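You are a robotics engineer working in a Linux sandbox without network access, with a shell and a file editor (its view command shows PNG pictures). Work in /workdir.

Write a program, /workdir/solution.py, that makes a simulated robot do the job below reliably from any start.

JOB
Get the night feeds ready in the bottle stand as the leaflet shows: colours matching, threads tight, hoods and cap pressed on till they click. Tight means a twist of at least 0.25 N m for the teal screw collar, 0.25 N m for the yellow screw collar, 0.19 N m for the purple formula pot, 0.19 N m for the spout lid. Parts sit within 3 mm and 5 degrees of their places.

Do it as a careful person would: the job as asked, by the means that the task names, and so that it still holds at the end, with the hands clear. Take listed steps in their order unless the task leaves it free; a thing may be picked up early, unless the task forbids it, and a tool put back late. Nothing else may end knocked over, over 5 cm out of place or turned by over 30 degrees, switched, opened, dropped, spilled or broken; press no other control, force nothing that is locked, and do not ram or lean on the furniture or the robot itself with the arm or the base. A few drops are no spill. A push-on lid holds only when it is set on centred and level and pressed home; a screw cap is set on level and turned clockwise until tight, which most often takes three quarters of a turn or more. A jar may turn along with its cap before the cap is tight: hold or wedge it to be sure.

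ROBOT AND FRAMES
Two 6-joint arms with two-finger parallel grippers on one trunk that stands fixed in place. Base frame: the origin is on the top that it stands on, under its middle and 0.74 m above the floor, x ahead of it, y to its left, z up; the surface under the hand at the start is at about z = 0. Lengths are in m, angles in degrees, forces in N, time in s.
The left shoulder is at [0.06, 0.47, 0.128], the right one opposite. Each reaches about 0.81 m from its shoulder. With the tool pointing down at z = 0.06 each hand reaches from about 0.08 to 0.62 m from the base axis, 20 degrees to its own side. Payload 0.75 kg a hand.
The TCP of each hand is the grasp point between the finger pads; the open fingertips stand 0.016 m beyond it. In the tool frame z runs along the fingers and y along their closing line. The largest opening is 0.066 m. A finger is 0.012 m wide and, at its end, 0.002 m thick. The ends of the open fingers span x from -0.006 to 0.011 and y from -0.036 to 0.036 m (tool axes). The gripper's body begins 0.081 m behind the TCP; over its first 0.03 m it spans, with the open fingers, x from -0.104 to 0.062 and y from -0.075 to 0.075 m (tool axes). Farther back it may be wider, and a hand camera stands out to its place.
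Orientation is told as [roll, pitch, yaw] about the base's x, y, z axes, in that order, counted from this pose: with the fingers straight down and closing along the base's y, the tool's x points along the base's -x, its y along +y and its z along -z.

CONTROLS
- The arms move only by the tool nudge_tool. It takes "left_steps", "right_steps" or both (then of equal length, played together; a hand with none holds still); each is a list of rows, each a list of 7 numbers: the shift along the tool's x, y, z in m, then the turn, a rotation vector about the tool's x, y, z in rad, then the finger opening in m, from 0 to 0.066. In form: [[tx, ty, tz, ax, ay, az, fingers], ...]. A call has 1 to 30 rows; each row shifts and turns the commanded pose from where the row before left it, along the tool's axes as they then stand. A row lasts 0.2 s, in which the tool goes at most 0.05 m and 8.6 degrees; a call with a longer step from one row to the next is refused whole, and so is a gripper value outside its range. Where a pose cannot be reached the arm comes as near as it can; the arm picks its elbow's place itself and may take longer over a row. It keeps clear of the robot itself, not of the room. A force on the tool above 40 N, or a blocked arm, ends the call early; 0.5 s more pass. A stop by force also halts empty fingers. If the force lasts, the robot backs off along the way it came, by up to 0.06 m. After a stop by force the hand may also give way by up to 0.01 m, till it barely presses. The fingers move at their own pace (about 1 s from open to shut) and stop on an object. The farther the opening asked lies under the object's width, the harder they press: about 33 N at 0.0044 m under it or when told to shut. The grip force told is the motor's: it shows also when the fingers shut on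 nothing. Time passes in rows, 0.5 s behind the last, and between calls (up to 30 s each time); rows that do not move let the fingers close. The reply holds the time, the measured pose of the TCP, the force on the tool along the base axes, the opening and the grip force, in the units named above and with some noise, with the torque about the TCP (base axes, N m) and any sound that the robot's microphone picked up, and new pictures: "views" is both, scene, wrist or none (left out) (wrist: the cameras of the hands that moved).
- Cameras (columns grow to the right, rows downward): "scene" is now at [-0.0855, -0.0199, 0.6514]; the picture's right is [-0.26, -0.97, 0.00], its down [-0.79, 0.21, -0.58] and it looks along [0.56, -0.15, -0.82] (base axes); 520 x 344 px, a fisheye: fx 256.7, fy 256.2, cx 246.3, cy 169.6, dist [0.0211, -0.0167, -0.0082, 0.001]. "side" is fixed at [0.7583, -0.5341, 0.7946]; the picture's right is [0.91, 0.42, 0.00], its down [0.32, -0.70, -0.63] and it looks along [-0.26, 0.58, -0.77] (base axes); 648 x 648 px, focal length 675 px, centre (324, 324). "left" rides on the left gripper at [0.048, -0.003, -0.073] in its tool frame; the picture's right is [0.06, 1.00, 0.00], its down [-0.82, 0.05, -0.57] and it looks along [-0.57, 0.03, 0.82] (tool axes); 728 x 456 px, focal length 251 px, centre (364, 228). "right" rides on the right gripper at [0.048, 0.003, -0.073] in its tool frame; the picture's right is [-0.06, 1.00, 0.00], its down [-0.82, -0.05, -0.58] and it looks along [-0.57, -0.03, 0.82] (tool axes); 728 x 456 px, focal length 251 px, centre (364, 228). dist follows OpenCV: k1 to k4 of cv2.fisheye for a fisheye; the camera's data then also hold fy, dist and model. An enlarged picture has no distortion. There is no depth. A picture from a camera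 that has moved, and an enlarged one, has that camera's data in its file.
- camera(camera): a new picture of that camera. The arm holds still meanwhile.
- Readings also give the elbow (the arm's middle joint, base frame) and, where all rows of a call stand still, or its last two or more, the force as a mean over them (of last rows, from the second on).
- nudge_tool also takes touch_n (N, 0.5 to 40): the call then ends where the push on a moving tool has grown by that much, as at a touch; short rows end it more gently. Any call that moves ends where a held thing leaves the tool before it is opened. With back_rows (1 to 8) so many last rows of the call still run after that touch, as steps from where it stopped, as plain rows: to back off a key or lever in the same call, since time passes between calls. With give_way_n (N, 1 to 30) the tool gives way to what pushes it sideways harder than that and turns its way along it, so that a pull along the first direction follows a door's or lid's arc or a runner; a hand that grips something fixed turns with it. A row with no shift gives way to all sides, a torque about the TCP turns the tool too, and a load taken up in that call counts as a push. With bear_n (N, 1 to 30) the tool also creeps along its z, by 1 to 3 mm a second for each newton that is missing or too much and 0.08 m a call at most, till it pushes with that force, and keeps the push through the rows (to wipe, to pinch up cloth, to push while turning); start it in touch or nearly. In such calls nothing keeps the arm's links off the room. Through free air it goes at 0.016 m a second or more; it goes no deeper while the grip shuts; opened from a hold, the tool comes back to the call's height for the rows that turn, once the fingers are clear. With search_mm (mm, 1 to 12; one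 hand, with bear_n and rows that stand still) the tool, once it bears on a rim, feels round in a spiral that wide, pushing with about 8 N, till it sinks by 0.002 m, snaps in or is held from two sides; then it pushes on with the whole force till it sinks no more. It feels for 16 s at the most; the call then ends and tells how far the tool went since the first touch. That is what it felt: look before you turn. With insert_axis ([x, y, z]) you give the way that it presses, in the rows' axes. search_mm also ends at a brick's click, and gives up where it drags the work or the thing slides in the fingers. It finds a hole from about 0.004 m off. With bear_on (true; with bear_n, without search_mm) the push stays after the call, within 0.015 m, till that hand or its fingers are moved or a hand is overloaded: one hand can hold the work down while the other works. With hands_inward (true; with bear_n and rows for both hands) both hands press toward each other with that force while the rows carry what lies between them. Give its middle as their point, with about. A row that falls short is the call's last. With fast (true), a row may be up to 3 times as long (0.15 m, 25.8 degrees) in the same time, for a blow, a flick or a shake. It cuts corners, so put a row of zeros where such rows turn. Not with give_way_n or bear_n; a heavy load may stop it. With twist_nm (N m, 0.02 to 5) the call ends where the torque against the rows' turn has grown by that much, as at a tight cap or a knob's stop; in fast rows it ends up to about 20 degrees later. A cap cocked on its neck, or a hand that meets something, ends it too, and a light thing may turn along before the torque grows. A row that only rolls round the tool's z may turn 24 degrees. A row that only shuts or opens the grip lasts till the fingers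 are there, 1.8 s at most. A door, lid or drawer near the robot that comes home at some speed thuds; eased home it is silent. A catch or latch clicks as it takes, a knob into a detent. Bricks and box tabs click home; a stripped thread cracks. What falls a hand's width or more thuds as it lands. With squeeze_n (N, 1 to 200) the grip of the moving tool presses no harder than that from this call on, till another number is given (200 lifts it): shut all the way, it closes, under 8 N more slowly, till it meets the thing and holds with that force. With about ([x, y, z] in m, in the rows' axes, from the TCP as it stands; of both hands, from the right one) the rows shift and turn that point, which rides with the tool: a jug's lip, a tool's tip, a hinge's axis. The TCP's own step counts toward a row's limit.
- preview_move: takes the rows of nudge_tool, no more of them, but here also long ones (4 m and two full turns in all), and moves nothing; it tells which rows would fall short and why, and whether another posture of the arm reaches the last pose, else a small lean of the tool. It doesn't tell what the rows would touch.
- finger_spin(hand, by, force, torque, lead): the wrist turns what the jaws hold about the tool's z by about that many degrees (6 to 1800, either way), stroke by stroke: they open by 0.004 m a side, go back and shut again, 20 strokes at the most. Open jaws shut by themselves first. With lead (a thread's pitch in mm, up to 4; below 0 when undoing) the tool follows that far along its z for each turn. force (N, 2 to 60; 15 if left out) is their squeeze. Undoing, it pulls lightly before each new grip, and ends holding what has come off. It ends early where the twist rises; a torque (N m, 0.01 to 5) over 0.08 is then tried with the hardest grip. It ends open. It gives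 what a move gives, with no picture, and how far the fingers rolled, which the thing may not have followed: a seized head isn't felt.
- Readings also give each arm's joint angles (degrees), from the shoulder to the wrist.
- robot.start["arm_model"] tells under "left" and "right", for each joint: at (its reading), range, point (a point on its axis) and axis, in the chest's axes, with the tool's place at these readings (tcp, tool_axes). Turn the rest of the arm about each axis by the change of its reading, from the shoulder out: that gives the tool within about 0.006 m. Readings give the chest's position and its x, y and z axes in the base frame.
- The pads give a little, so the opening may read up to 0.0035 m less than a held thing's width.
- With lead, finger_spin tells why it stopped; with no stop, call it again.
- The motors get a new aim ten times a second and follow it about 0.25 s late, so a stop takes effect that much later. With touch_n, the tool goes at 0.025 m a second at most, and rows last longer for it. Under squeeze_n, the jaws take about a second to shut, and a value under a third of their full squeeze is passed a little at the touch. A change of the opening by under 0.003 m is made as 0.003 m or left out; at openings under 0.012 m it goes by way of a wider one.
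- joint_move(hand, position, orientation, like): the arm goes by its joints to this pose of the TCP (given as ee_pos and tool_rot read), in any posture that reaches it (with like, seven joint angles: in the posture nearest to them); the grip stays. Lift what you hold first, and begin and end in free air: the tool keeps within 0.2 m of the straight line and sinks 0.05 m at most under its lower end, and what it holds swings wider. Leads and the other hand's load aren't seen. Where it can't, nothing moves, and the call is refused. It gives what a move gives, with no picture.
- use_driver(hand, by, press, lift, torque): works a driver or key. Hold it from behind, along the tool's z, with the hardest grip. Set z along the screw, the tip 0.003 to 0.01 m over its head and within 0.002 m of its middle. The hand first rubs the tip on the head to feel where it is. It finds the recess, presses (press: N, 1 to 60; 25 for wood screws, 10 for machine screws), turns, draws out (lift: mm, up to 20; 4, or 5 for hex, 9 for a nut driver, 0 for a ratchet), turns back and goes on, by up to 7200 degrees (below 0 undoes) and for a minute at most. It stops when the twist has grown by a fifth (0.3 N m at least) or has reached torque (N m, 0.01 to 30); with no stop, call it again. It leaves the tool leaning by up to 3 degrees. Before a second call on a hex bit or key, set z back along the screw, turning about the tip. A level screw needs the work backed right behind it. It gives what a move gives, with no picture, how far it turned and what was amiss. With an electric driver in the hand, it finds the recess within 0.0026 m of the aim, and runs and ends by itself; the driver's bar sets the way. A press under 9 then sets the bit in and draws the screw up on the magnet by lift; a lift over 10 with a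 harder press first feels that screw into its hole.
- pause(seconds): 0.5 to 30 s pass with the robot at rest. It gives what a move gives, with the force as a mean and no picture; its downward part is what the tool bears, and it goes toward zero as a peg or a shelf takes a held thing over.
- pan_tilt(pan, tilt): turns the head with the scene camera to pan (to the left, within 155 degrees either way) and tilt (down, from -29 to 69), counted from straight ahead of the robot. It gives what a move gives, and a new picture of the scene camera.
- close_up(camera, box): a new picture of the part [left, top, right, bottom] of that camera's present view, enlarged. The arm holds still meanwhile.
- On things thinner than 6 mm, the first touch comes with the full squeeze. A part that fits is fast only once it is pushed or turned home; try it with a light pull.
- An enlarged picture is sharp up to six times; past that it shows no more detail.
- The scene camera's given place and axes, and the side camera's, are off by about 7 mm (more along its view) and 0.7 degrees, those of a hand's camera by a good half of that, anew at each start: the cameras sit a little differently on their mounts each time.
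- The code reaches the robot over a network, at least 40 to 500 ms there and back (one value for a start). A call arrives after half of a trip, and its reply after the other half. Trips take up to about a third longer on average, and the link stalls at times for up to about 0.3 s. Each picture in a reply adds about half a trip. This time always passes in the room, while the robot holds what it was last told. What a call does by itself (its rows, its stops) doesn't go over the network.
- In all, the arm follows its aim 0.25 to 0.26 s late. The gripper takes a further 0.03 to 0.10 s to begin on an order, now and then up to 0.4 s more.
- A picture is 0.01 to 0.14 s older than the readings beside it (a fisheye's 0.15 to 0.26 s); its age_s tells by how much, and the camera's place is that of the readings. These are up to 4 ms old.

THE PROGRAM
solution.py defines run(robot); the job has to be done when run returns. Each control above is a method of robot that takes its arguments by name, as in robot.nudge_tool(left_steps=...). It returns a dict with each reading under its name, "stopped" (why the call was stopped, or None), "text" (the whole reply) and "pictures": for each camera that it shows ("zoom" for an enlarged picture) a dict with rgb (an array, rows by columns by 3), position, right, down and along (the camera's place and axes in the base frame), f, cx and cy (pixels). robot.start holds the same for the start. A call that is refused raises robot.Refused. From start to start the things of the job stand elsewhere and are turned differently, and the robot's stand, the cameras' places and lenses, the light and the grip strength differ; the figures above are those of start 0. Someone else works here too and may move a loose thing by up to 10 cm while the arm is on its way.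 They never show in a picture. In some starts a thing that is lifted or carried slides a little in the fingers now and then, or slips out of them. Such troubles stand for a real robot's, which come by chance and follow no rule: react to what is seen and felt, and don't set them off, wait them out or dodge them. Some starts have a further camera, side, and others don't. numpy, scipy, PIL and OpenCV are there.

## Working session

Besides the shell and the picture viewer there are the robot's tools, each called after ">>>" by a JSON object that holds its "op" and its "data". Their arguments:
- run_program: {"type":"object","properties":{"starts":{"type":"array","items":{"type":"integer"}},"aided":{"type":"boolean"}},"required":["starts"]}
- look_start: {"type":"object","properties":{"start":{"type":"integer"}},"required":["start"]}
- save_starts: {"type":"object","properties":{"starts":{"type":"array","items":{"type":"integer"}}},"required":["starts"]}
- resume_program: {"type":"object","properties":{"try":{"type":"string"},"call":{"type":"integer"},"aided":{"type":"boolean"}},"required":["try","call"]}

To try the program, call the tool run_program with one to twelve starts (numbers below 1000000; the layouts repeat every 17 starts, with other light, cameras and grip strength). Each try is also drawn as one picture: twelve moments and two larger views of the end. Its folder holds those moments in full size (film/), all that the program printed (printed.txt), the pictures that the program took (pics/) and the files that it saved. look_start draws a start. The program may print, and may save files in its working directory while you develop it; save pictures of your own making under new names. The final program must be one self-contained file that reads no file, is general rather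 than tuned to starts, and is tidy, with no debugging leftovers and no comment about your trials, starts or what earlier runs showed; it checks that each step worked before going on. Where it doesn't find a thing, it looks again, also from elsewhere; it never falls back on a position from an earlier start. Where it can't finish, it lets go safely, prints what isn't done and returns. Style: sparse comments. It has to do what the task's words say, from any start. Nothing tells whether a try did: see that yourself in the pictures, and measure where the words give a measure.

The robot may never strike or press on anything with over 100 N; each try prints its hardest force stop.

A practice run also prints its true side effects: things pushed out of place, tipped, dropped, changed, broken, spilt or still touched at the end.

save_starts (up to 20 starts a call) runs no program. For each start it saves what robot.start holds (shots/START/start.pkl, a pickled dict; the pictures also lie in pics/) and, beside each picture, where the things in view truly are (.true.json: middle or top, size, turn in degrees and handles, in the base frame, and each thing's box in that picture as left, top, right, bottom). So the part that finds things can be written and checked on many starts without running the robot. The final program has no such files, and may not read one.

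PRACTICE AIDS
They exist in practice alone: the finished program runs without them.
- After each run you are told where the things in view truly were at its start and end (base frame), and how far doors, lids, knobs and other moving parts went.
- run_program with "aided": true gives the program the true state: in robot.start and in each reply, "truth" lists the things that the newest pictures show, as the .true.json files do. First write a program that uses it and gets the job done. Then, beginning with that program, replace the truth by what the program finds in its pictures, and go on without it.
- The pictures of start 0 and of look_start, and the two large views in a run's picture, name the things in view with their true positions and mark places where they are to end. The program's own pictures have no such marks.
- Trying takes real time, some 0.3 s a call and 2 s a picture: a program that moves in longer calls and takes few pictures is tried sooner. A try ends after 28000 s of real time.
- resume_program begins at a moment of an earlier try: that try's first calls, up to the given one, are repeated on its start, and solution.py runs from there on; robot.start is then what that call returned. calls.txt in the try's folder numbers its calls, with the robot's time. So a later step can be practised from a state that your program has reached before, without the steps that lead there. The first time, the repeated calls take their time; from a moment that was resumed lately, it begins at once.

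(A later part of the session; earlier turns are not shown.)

```bash
cd /workdir && ls src dev && wc -l src/* && cat dev/build.sh && cat dev/stop.py dev/x.py dev/m.py dev/inject.py
```

```text
dev:
build.sh
cal0.pkl
chain.py
chain_vent.pkl
col.py
d1.txt
d2.txt
dr.npy
dr.py
dry.py
e1.py
e2.py
e3.py
e3m.py
e4m.py
e5m.py
ecommon.py
ed.py
fing.py
fing2.py
fit0.py
geom.py
gl.py
hm.py
ih.py
inject.py
j.py
j1.py
j2.py
j3.py
j4.py
kin.py
lf.py
logs.py
m.png
m.py
m2.png
mc.py
mont.py
ms.py
n.sh
n.txt
o0.png
o1.png
o10.png
o11.png
o12.png
o13.png
o14.png
o15.png
o2.png
o3.png
o4.png
o5.png
o6.png
o7.png
o8.png
o9.png
ob.py
ob1.pkl
ob2.pkl
ob_an.py
ov.py
overview.py
pair.py
pair2.py
pair3.py
path.py
pegs.py
pk.py
pk2.py
pk3.py
plot.py
q2.py
ramp.py
raw.py
rec.py
refine.py
ring.py
rp.py
rp2.py
rp3.py
selfc.py
shapes0.py
side0.png
side1.png
sol.py
solrec.py
st.py
stop.py
sum.sh
t.py
t1.py
t2.py
tmp1.py
tmp2.py
tmp3.py
tmp4.py
tq.py
v.py
why.py
why2.py
x.py
x1.py
x2.py
x3.py
x4.py
x5.py
x6.py
x7.py
x8.py
x9.py
xs.py
xt.py
y1.py
y2.py
yaw.py

src:
a_geometry.py
b_shapes.py
c_vision.py
d_world.py
e_arm.py
f_plan.py
g_hands.py
h_job.py
   168 src/a_geometry.py
   142 src/b_shapes.py
   269 src/c_vision.py
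   413 src/d_world.py
   298 src/e_arm.py
   201 src/f_plan.py
   453 src/g_hands.py
   139 src/h_job.py
  2083 total
#!/bin/bash
# build.sh final | [RESUME="run label"] build.sh extra1.py extra2.py ...
cd /workdir; if [ "$1" = final ]; then cat src/[a-z]_*.py > solution.py; else (python dev/inject.py; cat dev/rec.py; for f in "$@"; do cat dev/$f; done) > solution.py; fi
if [ -n "$RESUME" ]; then python - $RESUME <<'P'
import sys,pickle,base64
l=sys.argv[2]
st=(int(l)-1,pickle.load(open(f'runs/{sys.argv[1]}/est.pkl','rb'))[int(l)]) if l.isdigit() else pickle.load(open(f'runs/{sys.argv[1]}/states.pkl','rb'))[l]
open('solution.py','a').write(f"\nSTATE={base64.b64encode(pickle.dumps(st))!r}\n"); print('resume at call',st[0])
P
fi
cat src/[a-z]_*.py > dev/sol.py; (python dev/inject.py; cat dev/rec.py) > dev/solrec.py; python -m py_compile solution.py && rm -rf __pycache__ && wc -l solution.py
def upto(n,attempts=5):
    global ATTEMPTS
    STEPS[n:]=[]; ATTEMPTS=attempts
def FIRST(job):
    upto(2,4); job.recover([])
def main(robot):
    do,recover=Job.do,Job.recover; skip=[bool(STATE)]
    def do2(s,*step):
        snap(f"{step[0]}-{step[1].replace(' ','')}-{s.tries[step]-1}",s)
        try: do(s,*step)
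        except Setback as e: note('SETBACK',step,e); raise
    def rec2(s,w):
        if skip and skip.pop(): return
        snap(f'rec{REC.n}',s); recover(s,w)
        note('RECOVERED astray',[t.name for t in s.world.astray()],'seats',[(t.name,t.seat.name) for t in s.world.known() if t.seat and not t.fast]); note('   ',report(s.world,[t for t in w if t.T is not None]))
    Job.do,Job.recover=do2,rec2
    if STATE:
        job=restore(); job.tries=dict.fromkeys(STEPS,0); job.hands.head.whole=None
        for t in job.world.things: t.below,t.touch,t.rest,t.home=SEATS.get(t.kind,(None,0,0,0))
        if FIRST: FIRST(job)
    else: job=Job(robot)
    job.work(); job.report()
FIRST=None
import glob
s=''.join(open(f).read() for f in sorted(glob.glob('/workdir/src/[a-z]_*.py')))
for a,b in [("            if sighting.edges < 15 or sighting.support <= needed:\n","            thing.sighting = sighting\n"),
            ("        if max(part.seen for part, _ in self.world.tower(thing)) < 0.6","        self.sitting = inv(self.world.where(seat)) @ self.world.where(thing)\n")]:
    assert s.count(a)==1,a; s=s.replace(a,b+a)
print(s,end='')
```

```bash
cd /workdir && cat src/h_job.py
```

```text
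# ---------------------------------------------------------------- the job

PARTS = {"ring": "teal pink yellow", "bottle": "teal yellow", "vent": "blue blue", "teat": "cream cream",
         "collar": "teal yellow", "hood": "teal yellow", "base pot": "pink", "top pot": "purple",
         "lid": "white", "cap": "orange", "peg": "grey grey"}
TIGHT = {"collar": 0.25, "top pot": 0.19, "lid": 0.19}
ATTEMPTS = 6

# The steps of the leaflet. Two hands have no room at the rings, so for its threads each jar is
# lifted out to a bench on the table, and then put back.
STEPS = [("teal", "start"), ("yellow", "start"), ("teal", "vent"), ("yellow", "vent"),
         ("teal", "teat"), ("yellow", "teat"), ("yellow", "bench"), ("yellow", "collar"), ("yellow", "ring"),
         ("teal", "bench"), ("teal", "collar"), ("teal", "ring"), ("teal", "hood"), ("yellow", "hood"),
         ("pink", "start"), ("pink", "bench"), ("pink", "top pot"), ("pink", "lid"), ("pink", "ring"),
         ("pink", "cap")]


class Job:
    def __init__(self, robot):
        self.world = World()
        self.hands = Hands(robot, self.world)
        things = [Thing(self.world, kind, colour) for kind, colours in PARTS.items() for colour in colours.split()]
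        self.jars = {thing.colour: thing for thing in things if thing.below == "ring"}
        self.started, self.benches, self.tries = set(), {}, dict.fromkeys(STEPS, 0)

    def part(self, jar, kind):
        """The part of this kind that sits on the jar."""
        return next((part for part, _ in self.world.tower(jar) if part.kind == kind), None)

    def options(self, jar, kind):
        """The things that could serve as this part of the jar."""
        if self.part(jar, kind):
            return [self.part(jar, kind)]
        return [thing for thing in self.world.things if thing.kind == kind and thing.holder is None
                and (thing.colour == jar.colour or kind in UNMATCHED)]

    def done(self, colour, kind):
        jar = self.jars[colour]
        if kind in ("start", "ring"):
            return jar.seat is not None or kind == "start" and jar in self.started and not self.world.fallen(jar)
        if kind == "bench":
            return self.done(colour, "lid" if colour == "pink" else "collar") or self.at_bench(jar)
        part = self.part(jar, kind)
        return part is not None and (part.fast or kind in ("vent", "teat"))

    def next_step(self):
        """The first step that is still to do; a jar that has been given up only goes to its ring."""
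        undone = [step for step in STEPS if not self.done(*step)]
        given_up = {colour for colour, kind in undone if self.tries[colour, kind] >= ATTEMPTS
                    and (kind != "start" or self.world.fallen(self.jars[colour]))}
        return next((step for step in undone if self.tries[step] < ATTEMPTS
                     and (step[0] not in given_up or step[1] == "ring")), None)

    def needs(self, colour, kind):
        jar = self.jars[colour]
        kind = {"start": "ring", "bench": "top pot" if colour == "pink" else "collar"}.get(kind, kind)
        return [jar] + self.options(jar, kind)

    def at_bench(self, jar):
        if jar not in self.benches:
            return False
        T = inv(self.benches[jar]) @ self.world.where(jar)
        return norm(T[:3, 3]) < 0.015 and tilt_of(T) < 10 * DEG

    def choose(self, parts, seat):
        """Of two like parts the one to use now, so that the other is also easy to fit."""
        seats = [other for other in self.world.known() if parts[0].fits(other) and other is not seat
                 and other.root().below == "ring" and not self.part(other, parts[0].kind)]

        def merit(part):
            pairs = [(part, seat)] + list(zip([other for other in parts if other is not part], seats))
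            return sum(weight * max(self.hands.plan(*pair)[0], -20) for weight, pair in zip((1.2, 1), pairs))

        return max(parts, key=merit) if len(parts) > 1 else parts[0]

    def do(self, colour, kind):
        jar, *options = self.needs(colour, kind)
        found = [thing for thing in options if thing.T is not None]
        if jar.T is None or not found:
            raise Setback(f"the {(options[0] if jar.T is not None else jar).name} is not in sight")
        if kind in ("start", "ring"):
            self.hands.seat(jar, found[0])
            self.started.add(jar)
            return
        if kind == "bench":
            self.benches[jar] = self.hands.bench(jar, found[0])
            self.hands.carry(jar, self.benches[jar])
            if not self.at_bench(jar):
                raise Setback(f"the {jar.name} does not stand where it was put")
            return
        if not self.part(jar, kind):
            seat, (top, _) = self.part(jar, found[0].below), self.world.tower(jar)[-1]
            if top.missed and not top.fast:
                raise Setback(f"the {top.name} is not where it was")
            for arm in self.hands.arms:
                arm.clicked = False
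            self.hands.seat(self.choose([thing for thing in found if not thing.missed] or found, seat), seat)
        if kind in TIGHT:
            self.hands.screw(self.part(jar, kind), jar, TIGHT[kind])
        elif kind in ("hood", "cap"):
            self.hands.press(self.part(jar, kind))

    def recover(self, wanted):
        for _ in range(ATTEMPTS):
            try:
                self.hands.free_hands()
                self.hands.look_round(wanted)
                return
            except Setback as setback:
                print(f"While starting afresh, {setback}.")
        for arm in self.hands.arms:
            self.hands.abandon(arm)

    def work(self):
        self.recover(self.world.things)
        while step := self.next_step():
            self.hands.planner.whim = 0.7 * self.tries[step]
            self.tries[step] += 1
            wanted = self.needs(*step)
            try:
                self.do(*step)
            except Setback as setback:
                print(f"{setback}; looking again.".capitalize())
                self.recover(wanted)
            if self.next_step() is None:
                self.recover([])

    def report(self):
        undone = [f"{kind} for the {self.jars[colour].name}" for colour, kind in STEPS
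                  if kind not in ("start", "bench") and not self.done(colour, kind)]
        print("Not done: " + ", ".join(undone) + "." if undone else "The night feeds are ready.")


def run(robot):
    job = Job(robot)
    job.work()
    job.report()
```

```bash
cd /workdir && cat src/g_hands.py
```

```text
# ---------------------------------------------------------------- handling

SQUEEZE = {"teat": 3, "vent": 15, "hood": 13}
HARDEST = 200
FREE_TURN, MOST_TURN, TWIST_MARGIN = 670 * DEG, 1200 * DEG, 0.13
BENCH = np.array([0.39, 0.01, 0.0])

# Left arm poses (x, y, z, azimuth, tilt) from which its camera overlooks its half of the table.
HOME = (0.36, 0.55, 0.28, 15, 10)
LOOKOUTS = [(0.37, 0.34, 0.22, -22, 0), (0.45, 0.20, 0.24, -50, 30), (0.44, 0.10, 0.26, -70, 25),
            (0.52, 0.32, 0.22, -10, 20)]


def downward(force):
    return np.r_[-force * UP, 0, 0, 0]


class Hands:
    def __init__(self, robot, world):
        self.world, self.head = world, Head(robot, world)
        self.arms = [Arm(robot, world, hand) for hand in ("left", "right")]
        self.arms[0].other, self.arms[1].other = self.arms[::-1]
        self.planner = Planner(world, self.arms)

    def travel(self, arm, q):
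        arm.resync()
        gap = arm.gap if arm.held else max(arm.gap, arm.opening)
        for margin in (0.022, 0.013, 0.006):
            path = self.planner.route(arm, q, gap, margin)
            if path is not None:
                return arm.follow(path, 0.11 if arm.held else 0.16)
        raise Setback(f"the {arm.hand} arm has no clear way")

    def park(self, arm):
        if np.abs(arm.q - arm.posture(*HOME)).max() > 5 * DEG:
            self.travel(arm, arm.posture(*HOME))

    def watch(self, thing):
        """A look from the head, which sees what a hand hides from its own camera."""
        picture = Picture(self.head.zoom(self.world.where(thing)[:3, 3], 13 * DEG), self.head)
        for arm in self.arms:
            arm.cover(picture)
        self.world.observe(picture)

    def survey(self):
        pictures = self.head.survey()
        self.world.find(pictures)
        for picture in pictures:
            self.world.map_table(picture)

    def look_round(self, wanted):
        """Looks from the head, and then from the hands while they are uncalibrated or a wanted thing is astray."""
        for arm in self.arms:
            self.park(arm)
        self.survey()
        for arm in self.arms[::-1]:
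            for lookout in LOOKOUTS:
                if arm.outlooks < 2 or set(wanted) & set(self.world.astray()):
                    self.travel(arm, arm.posture(*lookout))
                    arm.outlooks += arm.outlooks > 0 or arm.calibrate()
                    self.world.find([arm.shoot()])
            self.park(arm)

    @staticmethod
    def settle(arm, T, point, across, up, tries=4):
        """Brings the tool to T, so that the point is right within these distances."""
        slack = np.array([across, across, up, 1.5 * DEG, 1.5 * DEG, 4 * DEG])
        T, carried = arm.within_reach(T, T[:3, 3]), apply(inv(arm.tool()), point[None])
        for _ in range(tries):
            point = apply(arm.tool(), carried)[0]
            if norm(arm.miss(T, point, slack)) < 1.2:
                break
            arm.trim_to(T, point, 0.6 * slack)

    def rise_for(self, thing, T):
        """How far a thing at T must go up to be clear of what it sits in or on."""
        tower = [part for part, _ in self.world.tower(thing)]
        tops = [self.world.where(t)[2, 3] + t.shape.height for t in self.world.column(T) if t not in tower]
        return max(max(tops, default=0) - T[2, 3] + 0.012, 0.03)

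    def in_sight(self, thing):
        return any(part.seen for part, _ in self.world.tower(thing.root()))

    def miss(self, thing, picture):
        thing.root().missed = True
        self.world.find([picture])
        raise Setback(f"the {thing.name} is not where it was")

    def approach(self, arm, thing, grasp, spin):
        """Puts the open fingers round the thing."""
        def target():
            return spun(self.world.where(thing), spin) @ grasp.T

        arm.opening, arm.grasp = grasp.opening, grasp
        self.travel(arm, arm.solve(along(target(), -BACK_OFF)))
        picture = arm.look()
        if not self.in_sight(thing):
            self.miss(thing, picture)
        arm.glide(along(target(), -0.5 * BACK_OFF), 0.06)
        picture = arm.look()
        if not self.in_sight(thing) and thing.missed:
            self.miss(thing, picture)
        play = np.clip((grasp.opening - grasp.width) / 5, 1.6 * MM, 2.5 * MM)
        self.settle(arm, along(target(), -0.5 * BACK_OFF), arm.tool()[:3, 3], play, 4 * MM, 3)
        arm.glide(target())
        picture = arm.look()
        if norm((target() - arm.tool())[:3, 3]) > 12 * MM or thing.missed and not self.in_sight(thing):
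            self.miss(thing, picture)
        self.settle(arm, target(), arm.tool()[:3, 3], 1.5 * MM, 1.3 * MM)

    @staticmethod
    def close_on(arm, thing, force):
        width = arm.grasp.width
        arm.grip(0.0 if force == HARDEST else max(width - 11 * MM, 0), squeeze_n=force)
        if not arm.grasp.least < arm.gap < width + 3.5 * MM:
            raise Setback(f"the fingers did not close on the {thing.name}")

    def off_centre(self, arm, thing):
        """How far the thing's axis lies from the middle between the fingers, in the tool frame."""
        T = inv(arm.tool()) @ self.world.where(thing)
        return (T[:3, 3] + T[:3, 2] * ((FINGERTIP - T[:3, 3]) @ T[:3, 2])) * [0, 1, 0]

    def take(self, arm, thing, force):
        self.close_on(arm, thing, force)
        T = moved(inv(arm.tool()) @ self.world.where(thing), -self.off_centre(arm, thing))
        self.world.put(thing, T, 0, arm)
        self.world.loosen(thing, 0.5 * MM, 0.5 * MM, DEG)
        arm.held, arm.laden, thing.seat = thing, False, None

    def pick(self, arm, thing, grasp, spin):
        rise = self.rise_for(thing, self.world.where(thing))
        self.approach(arm, thing, grasp, spin)
        self.take(arm, thing, SQUEEZE.get(thing.kind, 25))
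        arm.glide(moved(arm.tool(), UP * rise), 0.05)
        arm.laden = True
        self.check_hold(arm)

    def check_hold(self, arm):
        """Sees that the thing is still in the fingers, and how far it has slid in them."""
        thing = arm.held
        self.world.loosen(thing, 0.3 * MM, 0.3 * MM, 0.7 * DEG)
        picture = arm.look()
        if arm.gap < arm.grasp.least:
            arm.lose()
            raise Setback(f"the {thing.name} slipped out")
        if not self.in_sight(thing):
            self.world.loosen(thing, 3 * MM, 4 * MM, 8 * DEG)
            self.world.observe(picture)
        if tilt_of(arm.grasp.T @ thing.T) > 20 * DEG:
            raise Setback(f"the {thing.name} has turned in the fingers")

    @staticmethod
    def bring(arm, goal, tool):
        """The pose that has the held thing at the goal, turned as little as can be from that of the tool."""
        return arm.within_reach(spun_like(goal, tool @ arm.held.T) @ inv(arm.held.T), goal[:3, 3])

    def let_go(self, arm):
        """The hand rises as it opens, since fingertips that bear on the thing would drag it aside."""
        self.world.detach(arm.held, 1.5 * MM)
        arm.held, arm.opening = None, arm.grasp.opening
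        arm.follow(arm.line(moved(arm.tool(), UP * 1.5 * MM)), 0.03, rest=4)

    def withdraw(self, arm, thing):
        """Backs off with the open fingers clear of the thing, which a touch would drag along."""
        arm.look()
        centred = arm.tool() @ pose(p=np.clip(self.off_centre(arm, thing), -6 * MM, 6 * MM))
        self.settle(arm, centred, arm.tool()[:3, 3], (arm.gap - arm.grasp.width) / 5, 5 * MM, 2)
        arm.glide(along(centred, -BACK_OFF), 0.06)
        self.world.rock_back(self.world.where(thing))
        arm.look()

    def lower(self, arm, spin, place):
        """Carries the held thing over its place, a seat or a pose on the table, and sets it down.
        A vent's plug need only be in the bottle's mouth, where it rights itself."""
        thing, world = arm.held, self.world
        seated = isinstance(place, Thing)
        plug = PLUG * (seated and thing.kind == "vent")

        def goal(height=0.0):
            return moved(self.goal(thing, place), UP * height)

        def target(height):
            return self.bring(arm, goal(height), arm.tool())

        def settle(height, across, up, tries=4):
            self.settle(arm, target(height), along(world.where(thing), plug)[:3, 3], across, up, tries)

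        def off():
            """How far the thing is above its place, and how far beside it."""
            shift = (along(world.where(thing), plug) - along(goal(), plug))[:3, 3]
            return np.array([shift[2], seated * norm(shift[:2])])

        rise = self.rise_for(thing, goal())
        self.travel(arm, arm.solve(self.bring(arm, goal(rise), spun(goal(rise), spin) @ arm.grasp.T)))
        self.check_hold(arm)
        if seated and place.root().missed and not any(other.seen for other in world.column(goal())
                                                      if not other.gripped()):
            raise Setback(f"the {place.name} is not where it was")
        settle(rise, 2.5 * MM, 3 * MM)
        rim = seated * (thing.touch - thing.rest)
        for _ in range(5):
            arm.glide(target(rim + 5 * MM))
            self.check_hold(arm)
            if seated:
                self.watch(thing)
            settle(rim + 5 * MM, 0.8 * MM, 2.5 * MM, 6)
            for depth in [rim - 6.5 * MM] * (rim > 9 * MM) + [-2 * MM]:
                arm.glide(target(depth), 0.025)
                if off()[0] > depth + 4 * MM:
                    break
            before = math.inf
            while True:
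                if seated and place.kind != "ring":
                    world.loosen(place.root(), 0.7 * MM, 0, 0.1 * DEG)
                self.check_hold(arm)
                above, beside = off()
                if above < 3 * MM and above + beside < (3 if before == math.inf else 4.5) * MM:
                    return
                if above > before - 2 * MM:
                    if plug and above < rim + 2 * MM:
                        return
                    break
                before = above
                if 8 * MM < above < rim - 1.5 * MM:
                    arm.glide(target(-2 * MM), 0.025)
                else:
                    arm.follow([arm.solve(target(max(above - 8 * MM, 0)))], 0.025, wrench=downward(3))
        raise Setback(f"the {thing.name} does not go down")

    def goal(self, thing, place):
        return along(self.world.where(place), thing.rest) if isinstance(place, Thing) else place

    def free_spots(self, thing, near):
        """Places on the bare table, those that are roomy and near first."""
        spots = np.mgrid[0.36:0.441:0.02, -0.3:0.301:0.02, 0:1].reshape(3, -1).T
        disc = np.mgrid[-0.05:0.051:0.005, -0.05:0.051:0.005, 0:1].reshape(3, -1).T
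        lying = thing.kind == "vent" or self.world.fallen(thing)
        disc = disc[norm(disc) < (thing.shape.bound if lying else thing.shape.radius) + 8 * MM]
        bare = self.world.bare(spots[:, None] + disc).mean(1)
        others = np.array([self.world.where(t)[:3, 3] for t in self.world.known() if t.root() is not thing])
        room = np.minimum(cdist(spots[:, :2], others[:, :2]).min(1), 0.13)
        unfit = 15 * np.maximum(0.92 - bare, 0) + 10 * (room < 0.06)
        return spots[np.argsort(5 * norm(spots - near) - 2 * bare - 10 * room + unfit)]

    def stops(self, thing, side):
        """Poses for setting the thing down: first where both arms reach, then more to one side."""
        rests = thing.rests(False)[1::2] if thing.kind == "vent" else thing.rests(self.world.fallen(thing))[::2]
        for near in (BENCH, BENCH + [0, math.copysign(0.2, side), 0]):
            spot = self.free_spots(thing, near)[0] - UP * TRAY_FLOOR
            yield [moved(rest, spot - [1, 1, 0] * (rest[:3, :3] @ thing.shape.middle)) for rest in rests]

    def plan(self, thing, place):
        """The first leg on the way to the place: merit, arm, grasp, spins, and where it ends."""
        grasps, T = self.planner.grasps(thing), self.world.where(thing)

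        def tables(T):
            return [self.planner.table(arm, thing, T, grasps, self.rise_for(thing, T)) for arm in self.arms]

        def legs(firsts, lasts):
            for arm, first, last in zip(self.arms, firsts, lasts):
                merit = np.minimum(first.max(1), last.max(1)) + 0.3 * (first.max(1) + last.max(1))
                merit += [grasp.merit for grasp in grasps]
                i = merit.argmax()
                yield merit[i], arm, grasps[i], SPINS[first[i].argmax()], SPINS[last[i].argmax()]

        picks, places = tables(T), tables(self.goal(thing, place))
        plans = [leg + (place,) for leg in legs(picks, places)]
        for rests in self.stops(thing, T[1, 3]):
            for rest in rests if max(plan[0] for plan in plans) < 11 else []:
                stops = tables(rest)
                onward = max(leg[0] for leg in legs(stops, places))
                plans += [(0.8 * min(leg[0], onward) + 0.1 * (leg[0] + onward) - 4,) + leg[1:] + (rest,)
                          for leg in legs(picks, stops)]
        return max(plans, key=lambda plan: plan[0])

    def shift(self, thing, arm, grasp, first, last, place):
        self.park(arm.other)
        self.pick(arm, thing, grasp, first)
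        self.lower(arm, last, place)
        self.let_go(arm)
        self.withdraw(arm, thing)

    def make_room(self, thing):
        """Puts the nearest loose part that can be gripped aside."""
        def distance(other):
            return norm((self.world.where(other) - self.world.where(thing))[:3, 3])

        for other in sorted(self.world.known(), key=distance):
            if other.below and not (other is thing or other.holder or other.seat) and distance(other) < 0.15:
                _, aside = self.stops(other, self.world.where(other)[1, 3])
                merit, *leg = self.plan(other, aside[0])
                if merit > -np.inf:
                    self.shift(other, *leg)
                    return

    def carry(self, thing, place):
        """Takes the thing to its place, by way of the table if need be."""
        for _ in range(4):
            merit, *leg = self.plan(thing, place)
            if merit == -np.inf:
                thing.score = 0.0
                if self.planner.whim:
                    self.make_room(thing)
                raise Setback(f"the {thing.name} cannot be gripped where it lies")
            self.shift(thing, *leg)
            if leg[-1] is place:
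                return
        raise Setback(f"the {thing.name} cannot be brought to its place")

    def seat(self, thing, seat):
        self.carry(thing, seat)
        if max(part.seen for part, _ in self.world.tower(thing)) < 0.6 or not self.world.sits(thing, seat):
            thing.missed = True
            self.world.loosen(thing, 2 * MM, 2 * MM, 4 * DEG)
            raise Setback(f"the {thing.name} does not sit on the {seat.name}")
        self.world.attach(thing, seat)

    def bench(self, jar, cap):
        """A place on the table where one hand can hold the jar while the other turns the cap."""
        def merit(spot):
            return self.planner.pairing(jar, pose(p=spot), cap, pose(p=spot + UP * cap.rest))[0]

        return pose(p=max(self.free_spots(jar, BENCH)[:6], key=merit))

    def wind(self, arm, holder, cap, swing, free, twist):
        """One stroke, in steps after which both hands feel the twist; past the free angle they
        are small. Gives the angle turned and whether the twist was reached."""
        start, axis = arm.tool(), self.world.where(cap)[:3, 3]
        angle, felt, strained = 0.0, 0.0, 0
        while angle < swing - DEG and felt < twist and strained < 12:
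            step = min(DEG * (1.7 if felt > 0.2 else 4 if angle > free else 15), swing - angle)
            holder.read(arm.follow(arm.arc(start, axis, -angle, -angle - step, PITCH), 0.1, rest=1,
                                   wrench=downward(4)))
            now = min(arm.twist(axis), -holder.twist(axis))
            angle, felt, strained = angle + step, max(felt, now), strained + (now > 0.2)
        arm.follow([arm.q], 0.03)
        return -offset(arm.tool() @ inv(start))[5], felt >= twist

    def screw(self, cap, jar, tight):
        """One hand holds the jar; the other turns the cap, stroke by stroke, till it stalls.
        A rubbing finger feels the same, so it has to stall again at once under a fresh grip."""
        world, stalls = self.world, 0
        _, holding, turning, swing = self.planner.pairing(jar, world.where(jar), cap, world.where(cap))
        if holding is None:
            self.make_room(jar)
            raise Setback(f"there is no room to turn the {cap.name}")
        (holder, *hold), (arm, grasp, spin) = holding, turning
        heading = spun_like(pose(), spun(world.where(cap), spin))

        def target():
            return moved(heading, world.where(cap)[:3, 3] + UP * stalls * 1.5 * MM) @ grasp.T

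        self.park(arm)
        self.approach(holder, jar, *hold)
        self.take(holder, jar, HARDEST)
        holder.follow([holder.q], 0.03, wrench=downward(3))
        holder.look()
        self.approach(arm, cap, grasp, spin)
        cap.turned %= MOST_TURN
        while True:
            self.close_on(arm, cap, HARDEST)
            free = -1 if stalls else FREE_TURN - cap.turned
            turned, stalled = self.wind(arm, holder, cap, swing, free, tight + TWIST_MARGIN)
            holder.read(arm.grip(OPEN))
            cap.turned += turned
            cap.T = pose(p=UP * max(cap.T[2, 3] - PITCH * turned / math.tau, cap.home))
            world.loosen(cap, 0, 0.7 * MM, 0)
            stalls = stalled * (1 + stalls * (turned < 25 * DEG))
            if stalls == 2 or cap.turned > MOST_TURN:
                break
            holder.read(arm.follow(arm.arc(target(), world.where(cap)[:3, 3], -turned, 0), 0.14))
            arm.look()
            self.settle(arm, target(), arm.tool()[:3, 3], 1.8 * MM, 1.4 * MM, 3)
        self.withdraw(arm, cap)
        self.let_go(holder)
        self.withdraw(holder, jar)
        if stalls < 2 or cap.T[2, 3] > cap.home + 2 * MM:
            raise Setback(f"the {cap.name} does not screw home")
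        for part, _ in world.tower(jar)[1:]:
            part.fast = True

    def press(self, cap):
        """Presses a cap down with the shut fingers, harder and harder, till it clicks."""
        pokes = [Poke(cap.shape.height + 5 * MM, angle * DEG) for angle in range(20, 56, 5)]
        merits = np.array([self.planner.table(arm, cap, self.world.where(cap), pokes, 0) for arm in self.arms])
        merits += np.array([poke.merit for poke in pokes])[:, None]
        if merits.max() == -np.inf:
            raise Setback(f"there is no room to press the {cap.name}")
        i, j, k = np.unravel_index(merits.argmax(), merits.shape)
        arm, cap.fast = self.arms[i], any(arm.clicked for arm in self.arms)
        if cap.fast:
            return
        self.park(arm.other)
        self.approach(arm, cap, pokes[j], SPINS[k])
        over = spun(self.world.where(cap), SPINS[k]) @ pokes[j].T
        for force in (4, 10, 16, 22, 28, 33):
            if not arm.clicked:
                arm.follow(arm.line(moved(over, -UP * 6 * MM)), 0.02, rest=3, wrench=downward(force))
        cap.fast = arm.clicked
        arm.follow([arm.q], 0.03)
        arm.glide(moved(over, UP * 0.02))
        self.world.loosen(cap, 0, MM, 0)
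        arm.look()
        if not cap.fast:
            raise Setback(f"the {cap.name} does not click")

    def back_away(self, arm):
        """Takes the hand, with what it holds, the clearest short way out of where it is."""
        T, gap = arm.tool(), max(arm.gap, arm.opening)
        if self.planner.clearance(arm, arm.q[None], gap, laden=bool(arm.held))[0] > 0.025:
            return
        if arm.held:
            arm.glide(moved(T, UP * max(self.rise_for(arm.held, self.world.where(arm.held)), 0.04)))
            return
        ways = [arm.line(moved(T, BACK_OFF * unit(up * UP - back * T[:3, 2]))) for back, up in ((1, 0), (2, 1), (0, 1))]
        if ways := [way for way in ways if leeway(way).min() > -6 * DEG]:
            arm.follow(max(ways, key=lambda way: self.planner.clearance(arm, way, gap).mean()), 0.04)

    def put_down(self, arm):
        """Sets what the hand carries down on the table, held as it now is."""
        self.back_away(arm)
        thing, arm.grasp.T = arm.held, inv(arm.held.T)
        options = [(self.planner.table(arm, thing, rest, [arm.grasp], 0.03)[0], rest)
                   for rests in self.stops(thing, arm.sign) for rest in rests]
        merits, rest = max(options, key=lambda option: option[0].max())
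        if merits.max() == -np.inf:
            raise Setback(f"there is no place for the {thing.name}")
        self.lower(arm, SPINS[merits.argmax()], rest)

    def free_hands(self):
        """Leaves both hands empty and clear of everything."""
        for arm in sorted(self.arms, key=lambda arm: arm.held is not None):
            thing, arm.trim = arm.held, 0.3 * arm.trim
            if thing and arm.laden:
                self.put_down(arm)
            if thing:
                self.let_go(arm)
                self.withdraw(arm, thing)
            elif arm.grasp and arm.opening < arm.grasp.opening:
                arm.grip(min(max(arm.grasp.opening, arm.gap + 8 * MM), OPEN))
            self.back_away(arm)

    def abandon(self, arm):
        """The last resort: straight down with the held thing till it touches, and the fingers open."""
        if arm.held:
            with suppress(Setback):
                arm.glide(moved(arm.tool(), -UP * self.world.where(arm.held)[2, 3]), 0.025, touch_n=8)
        with suppress(Setback):
            if arm.held:
                self.let_go(arm)
            self.back_away(arm)
```

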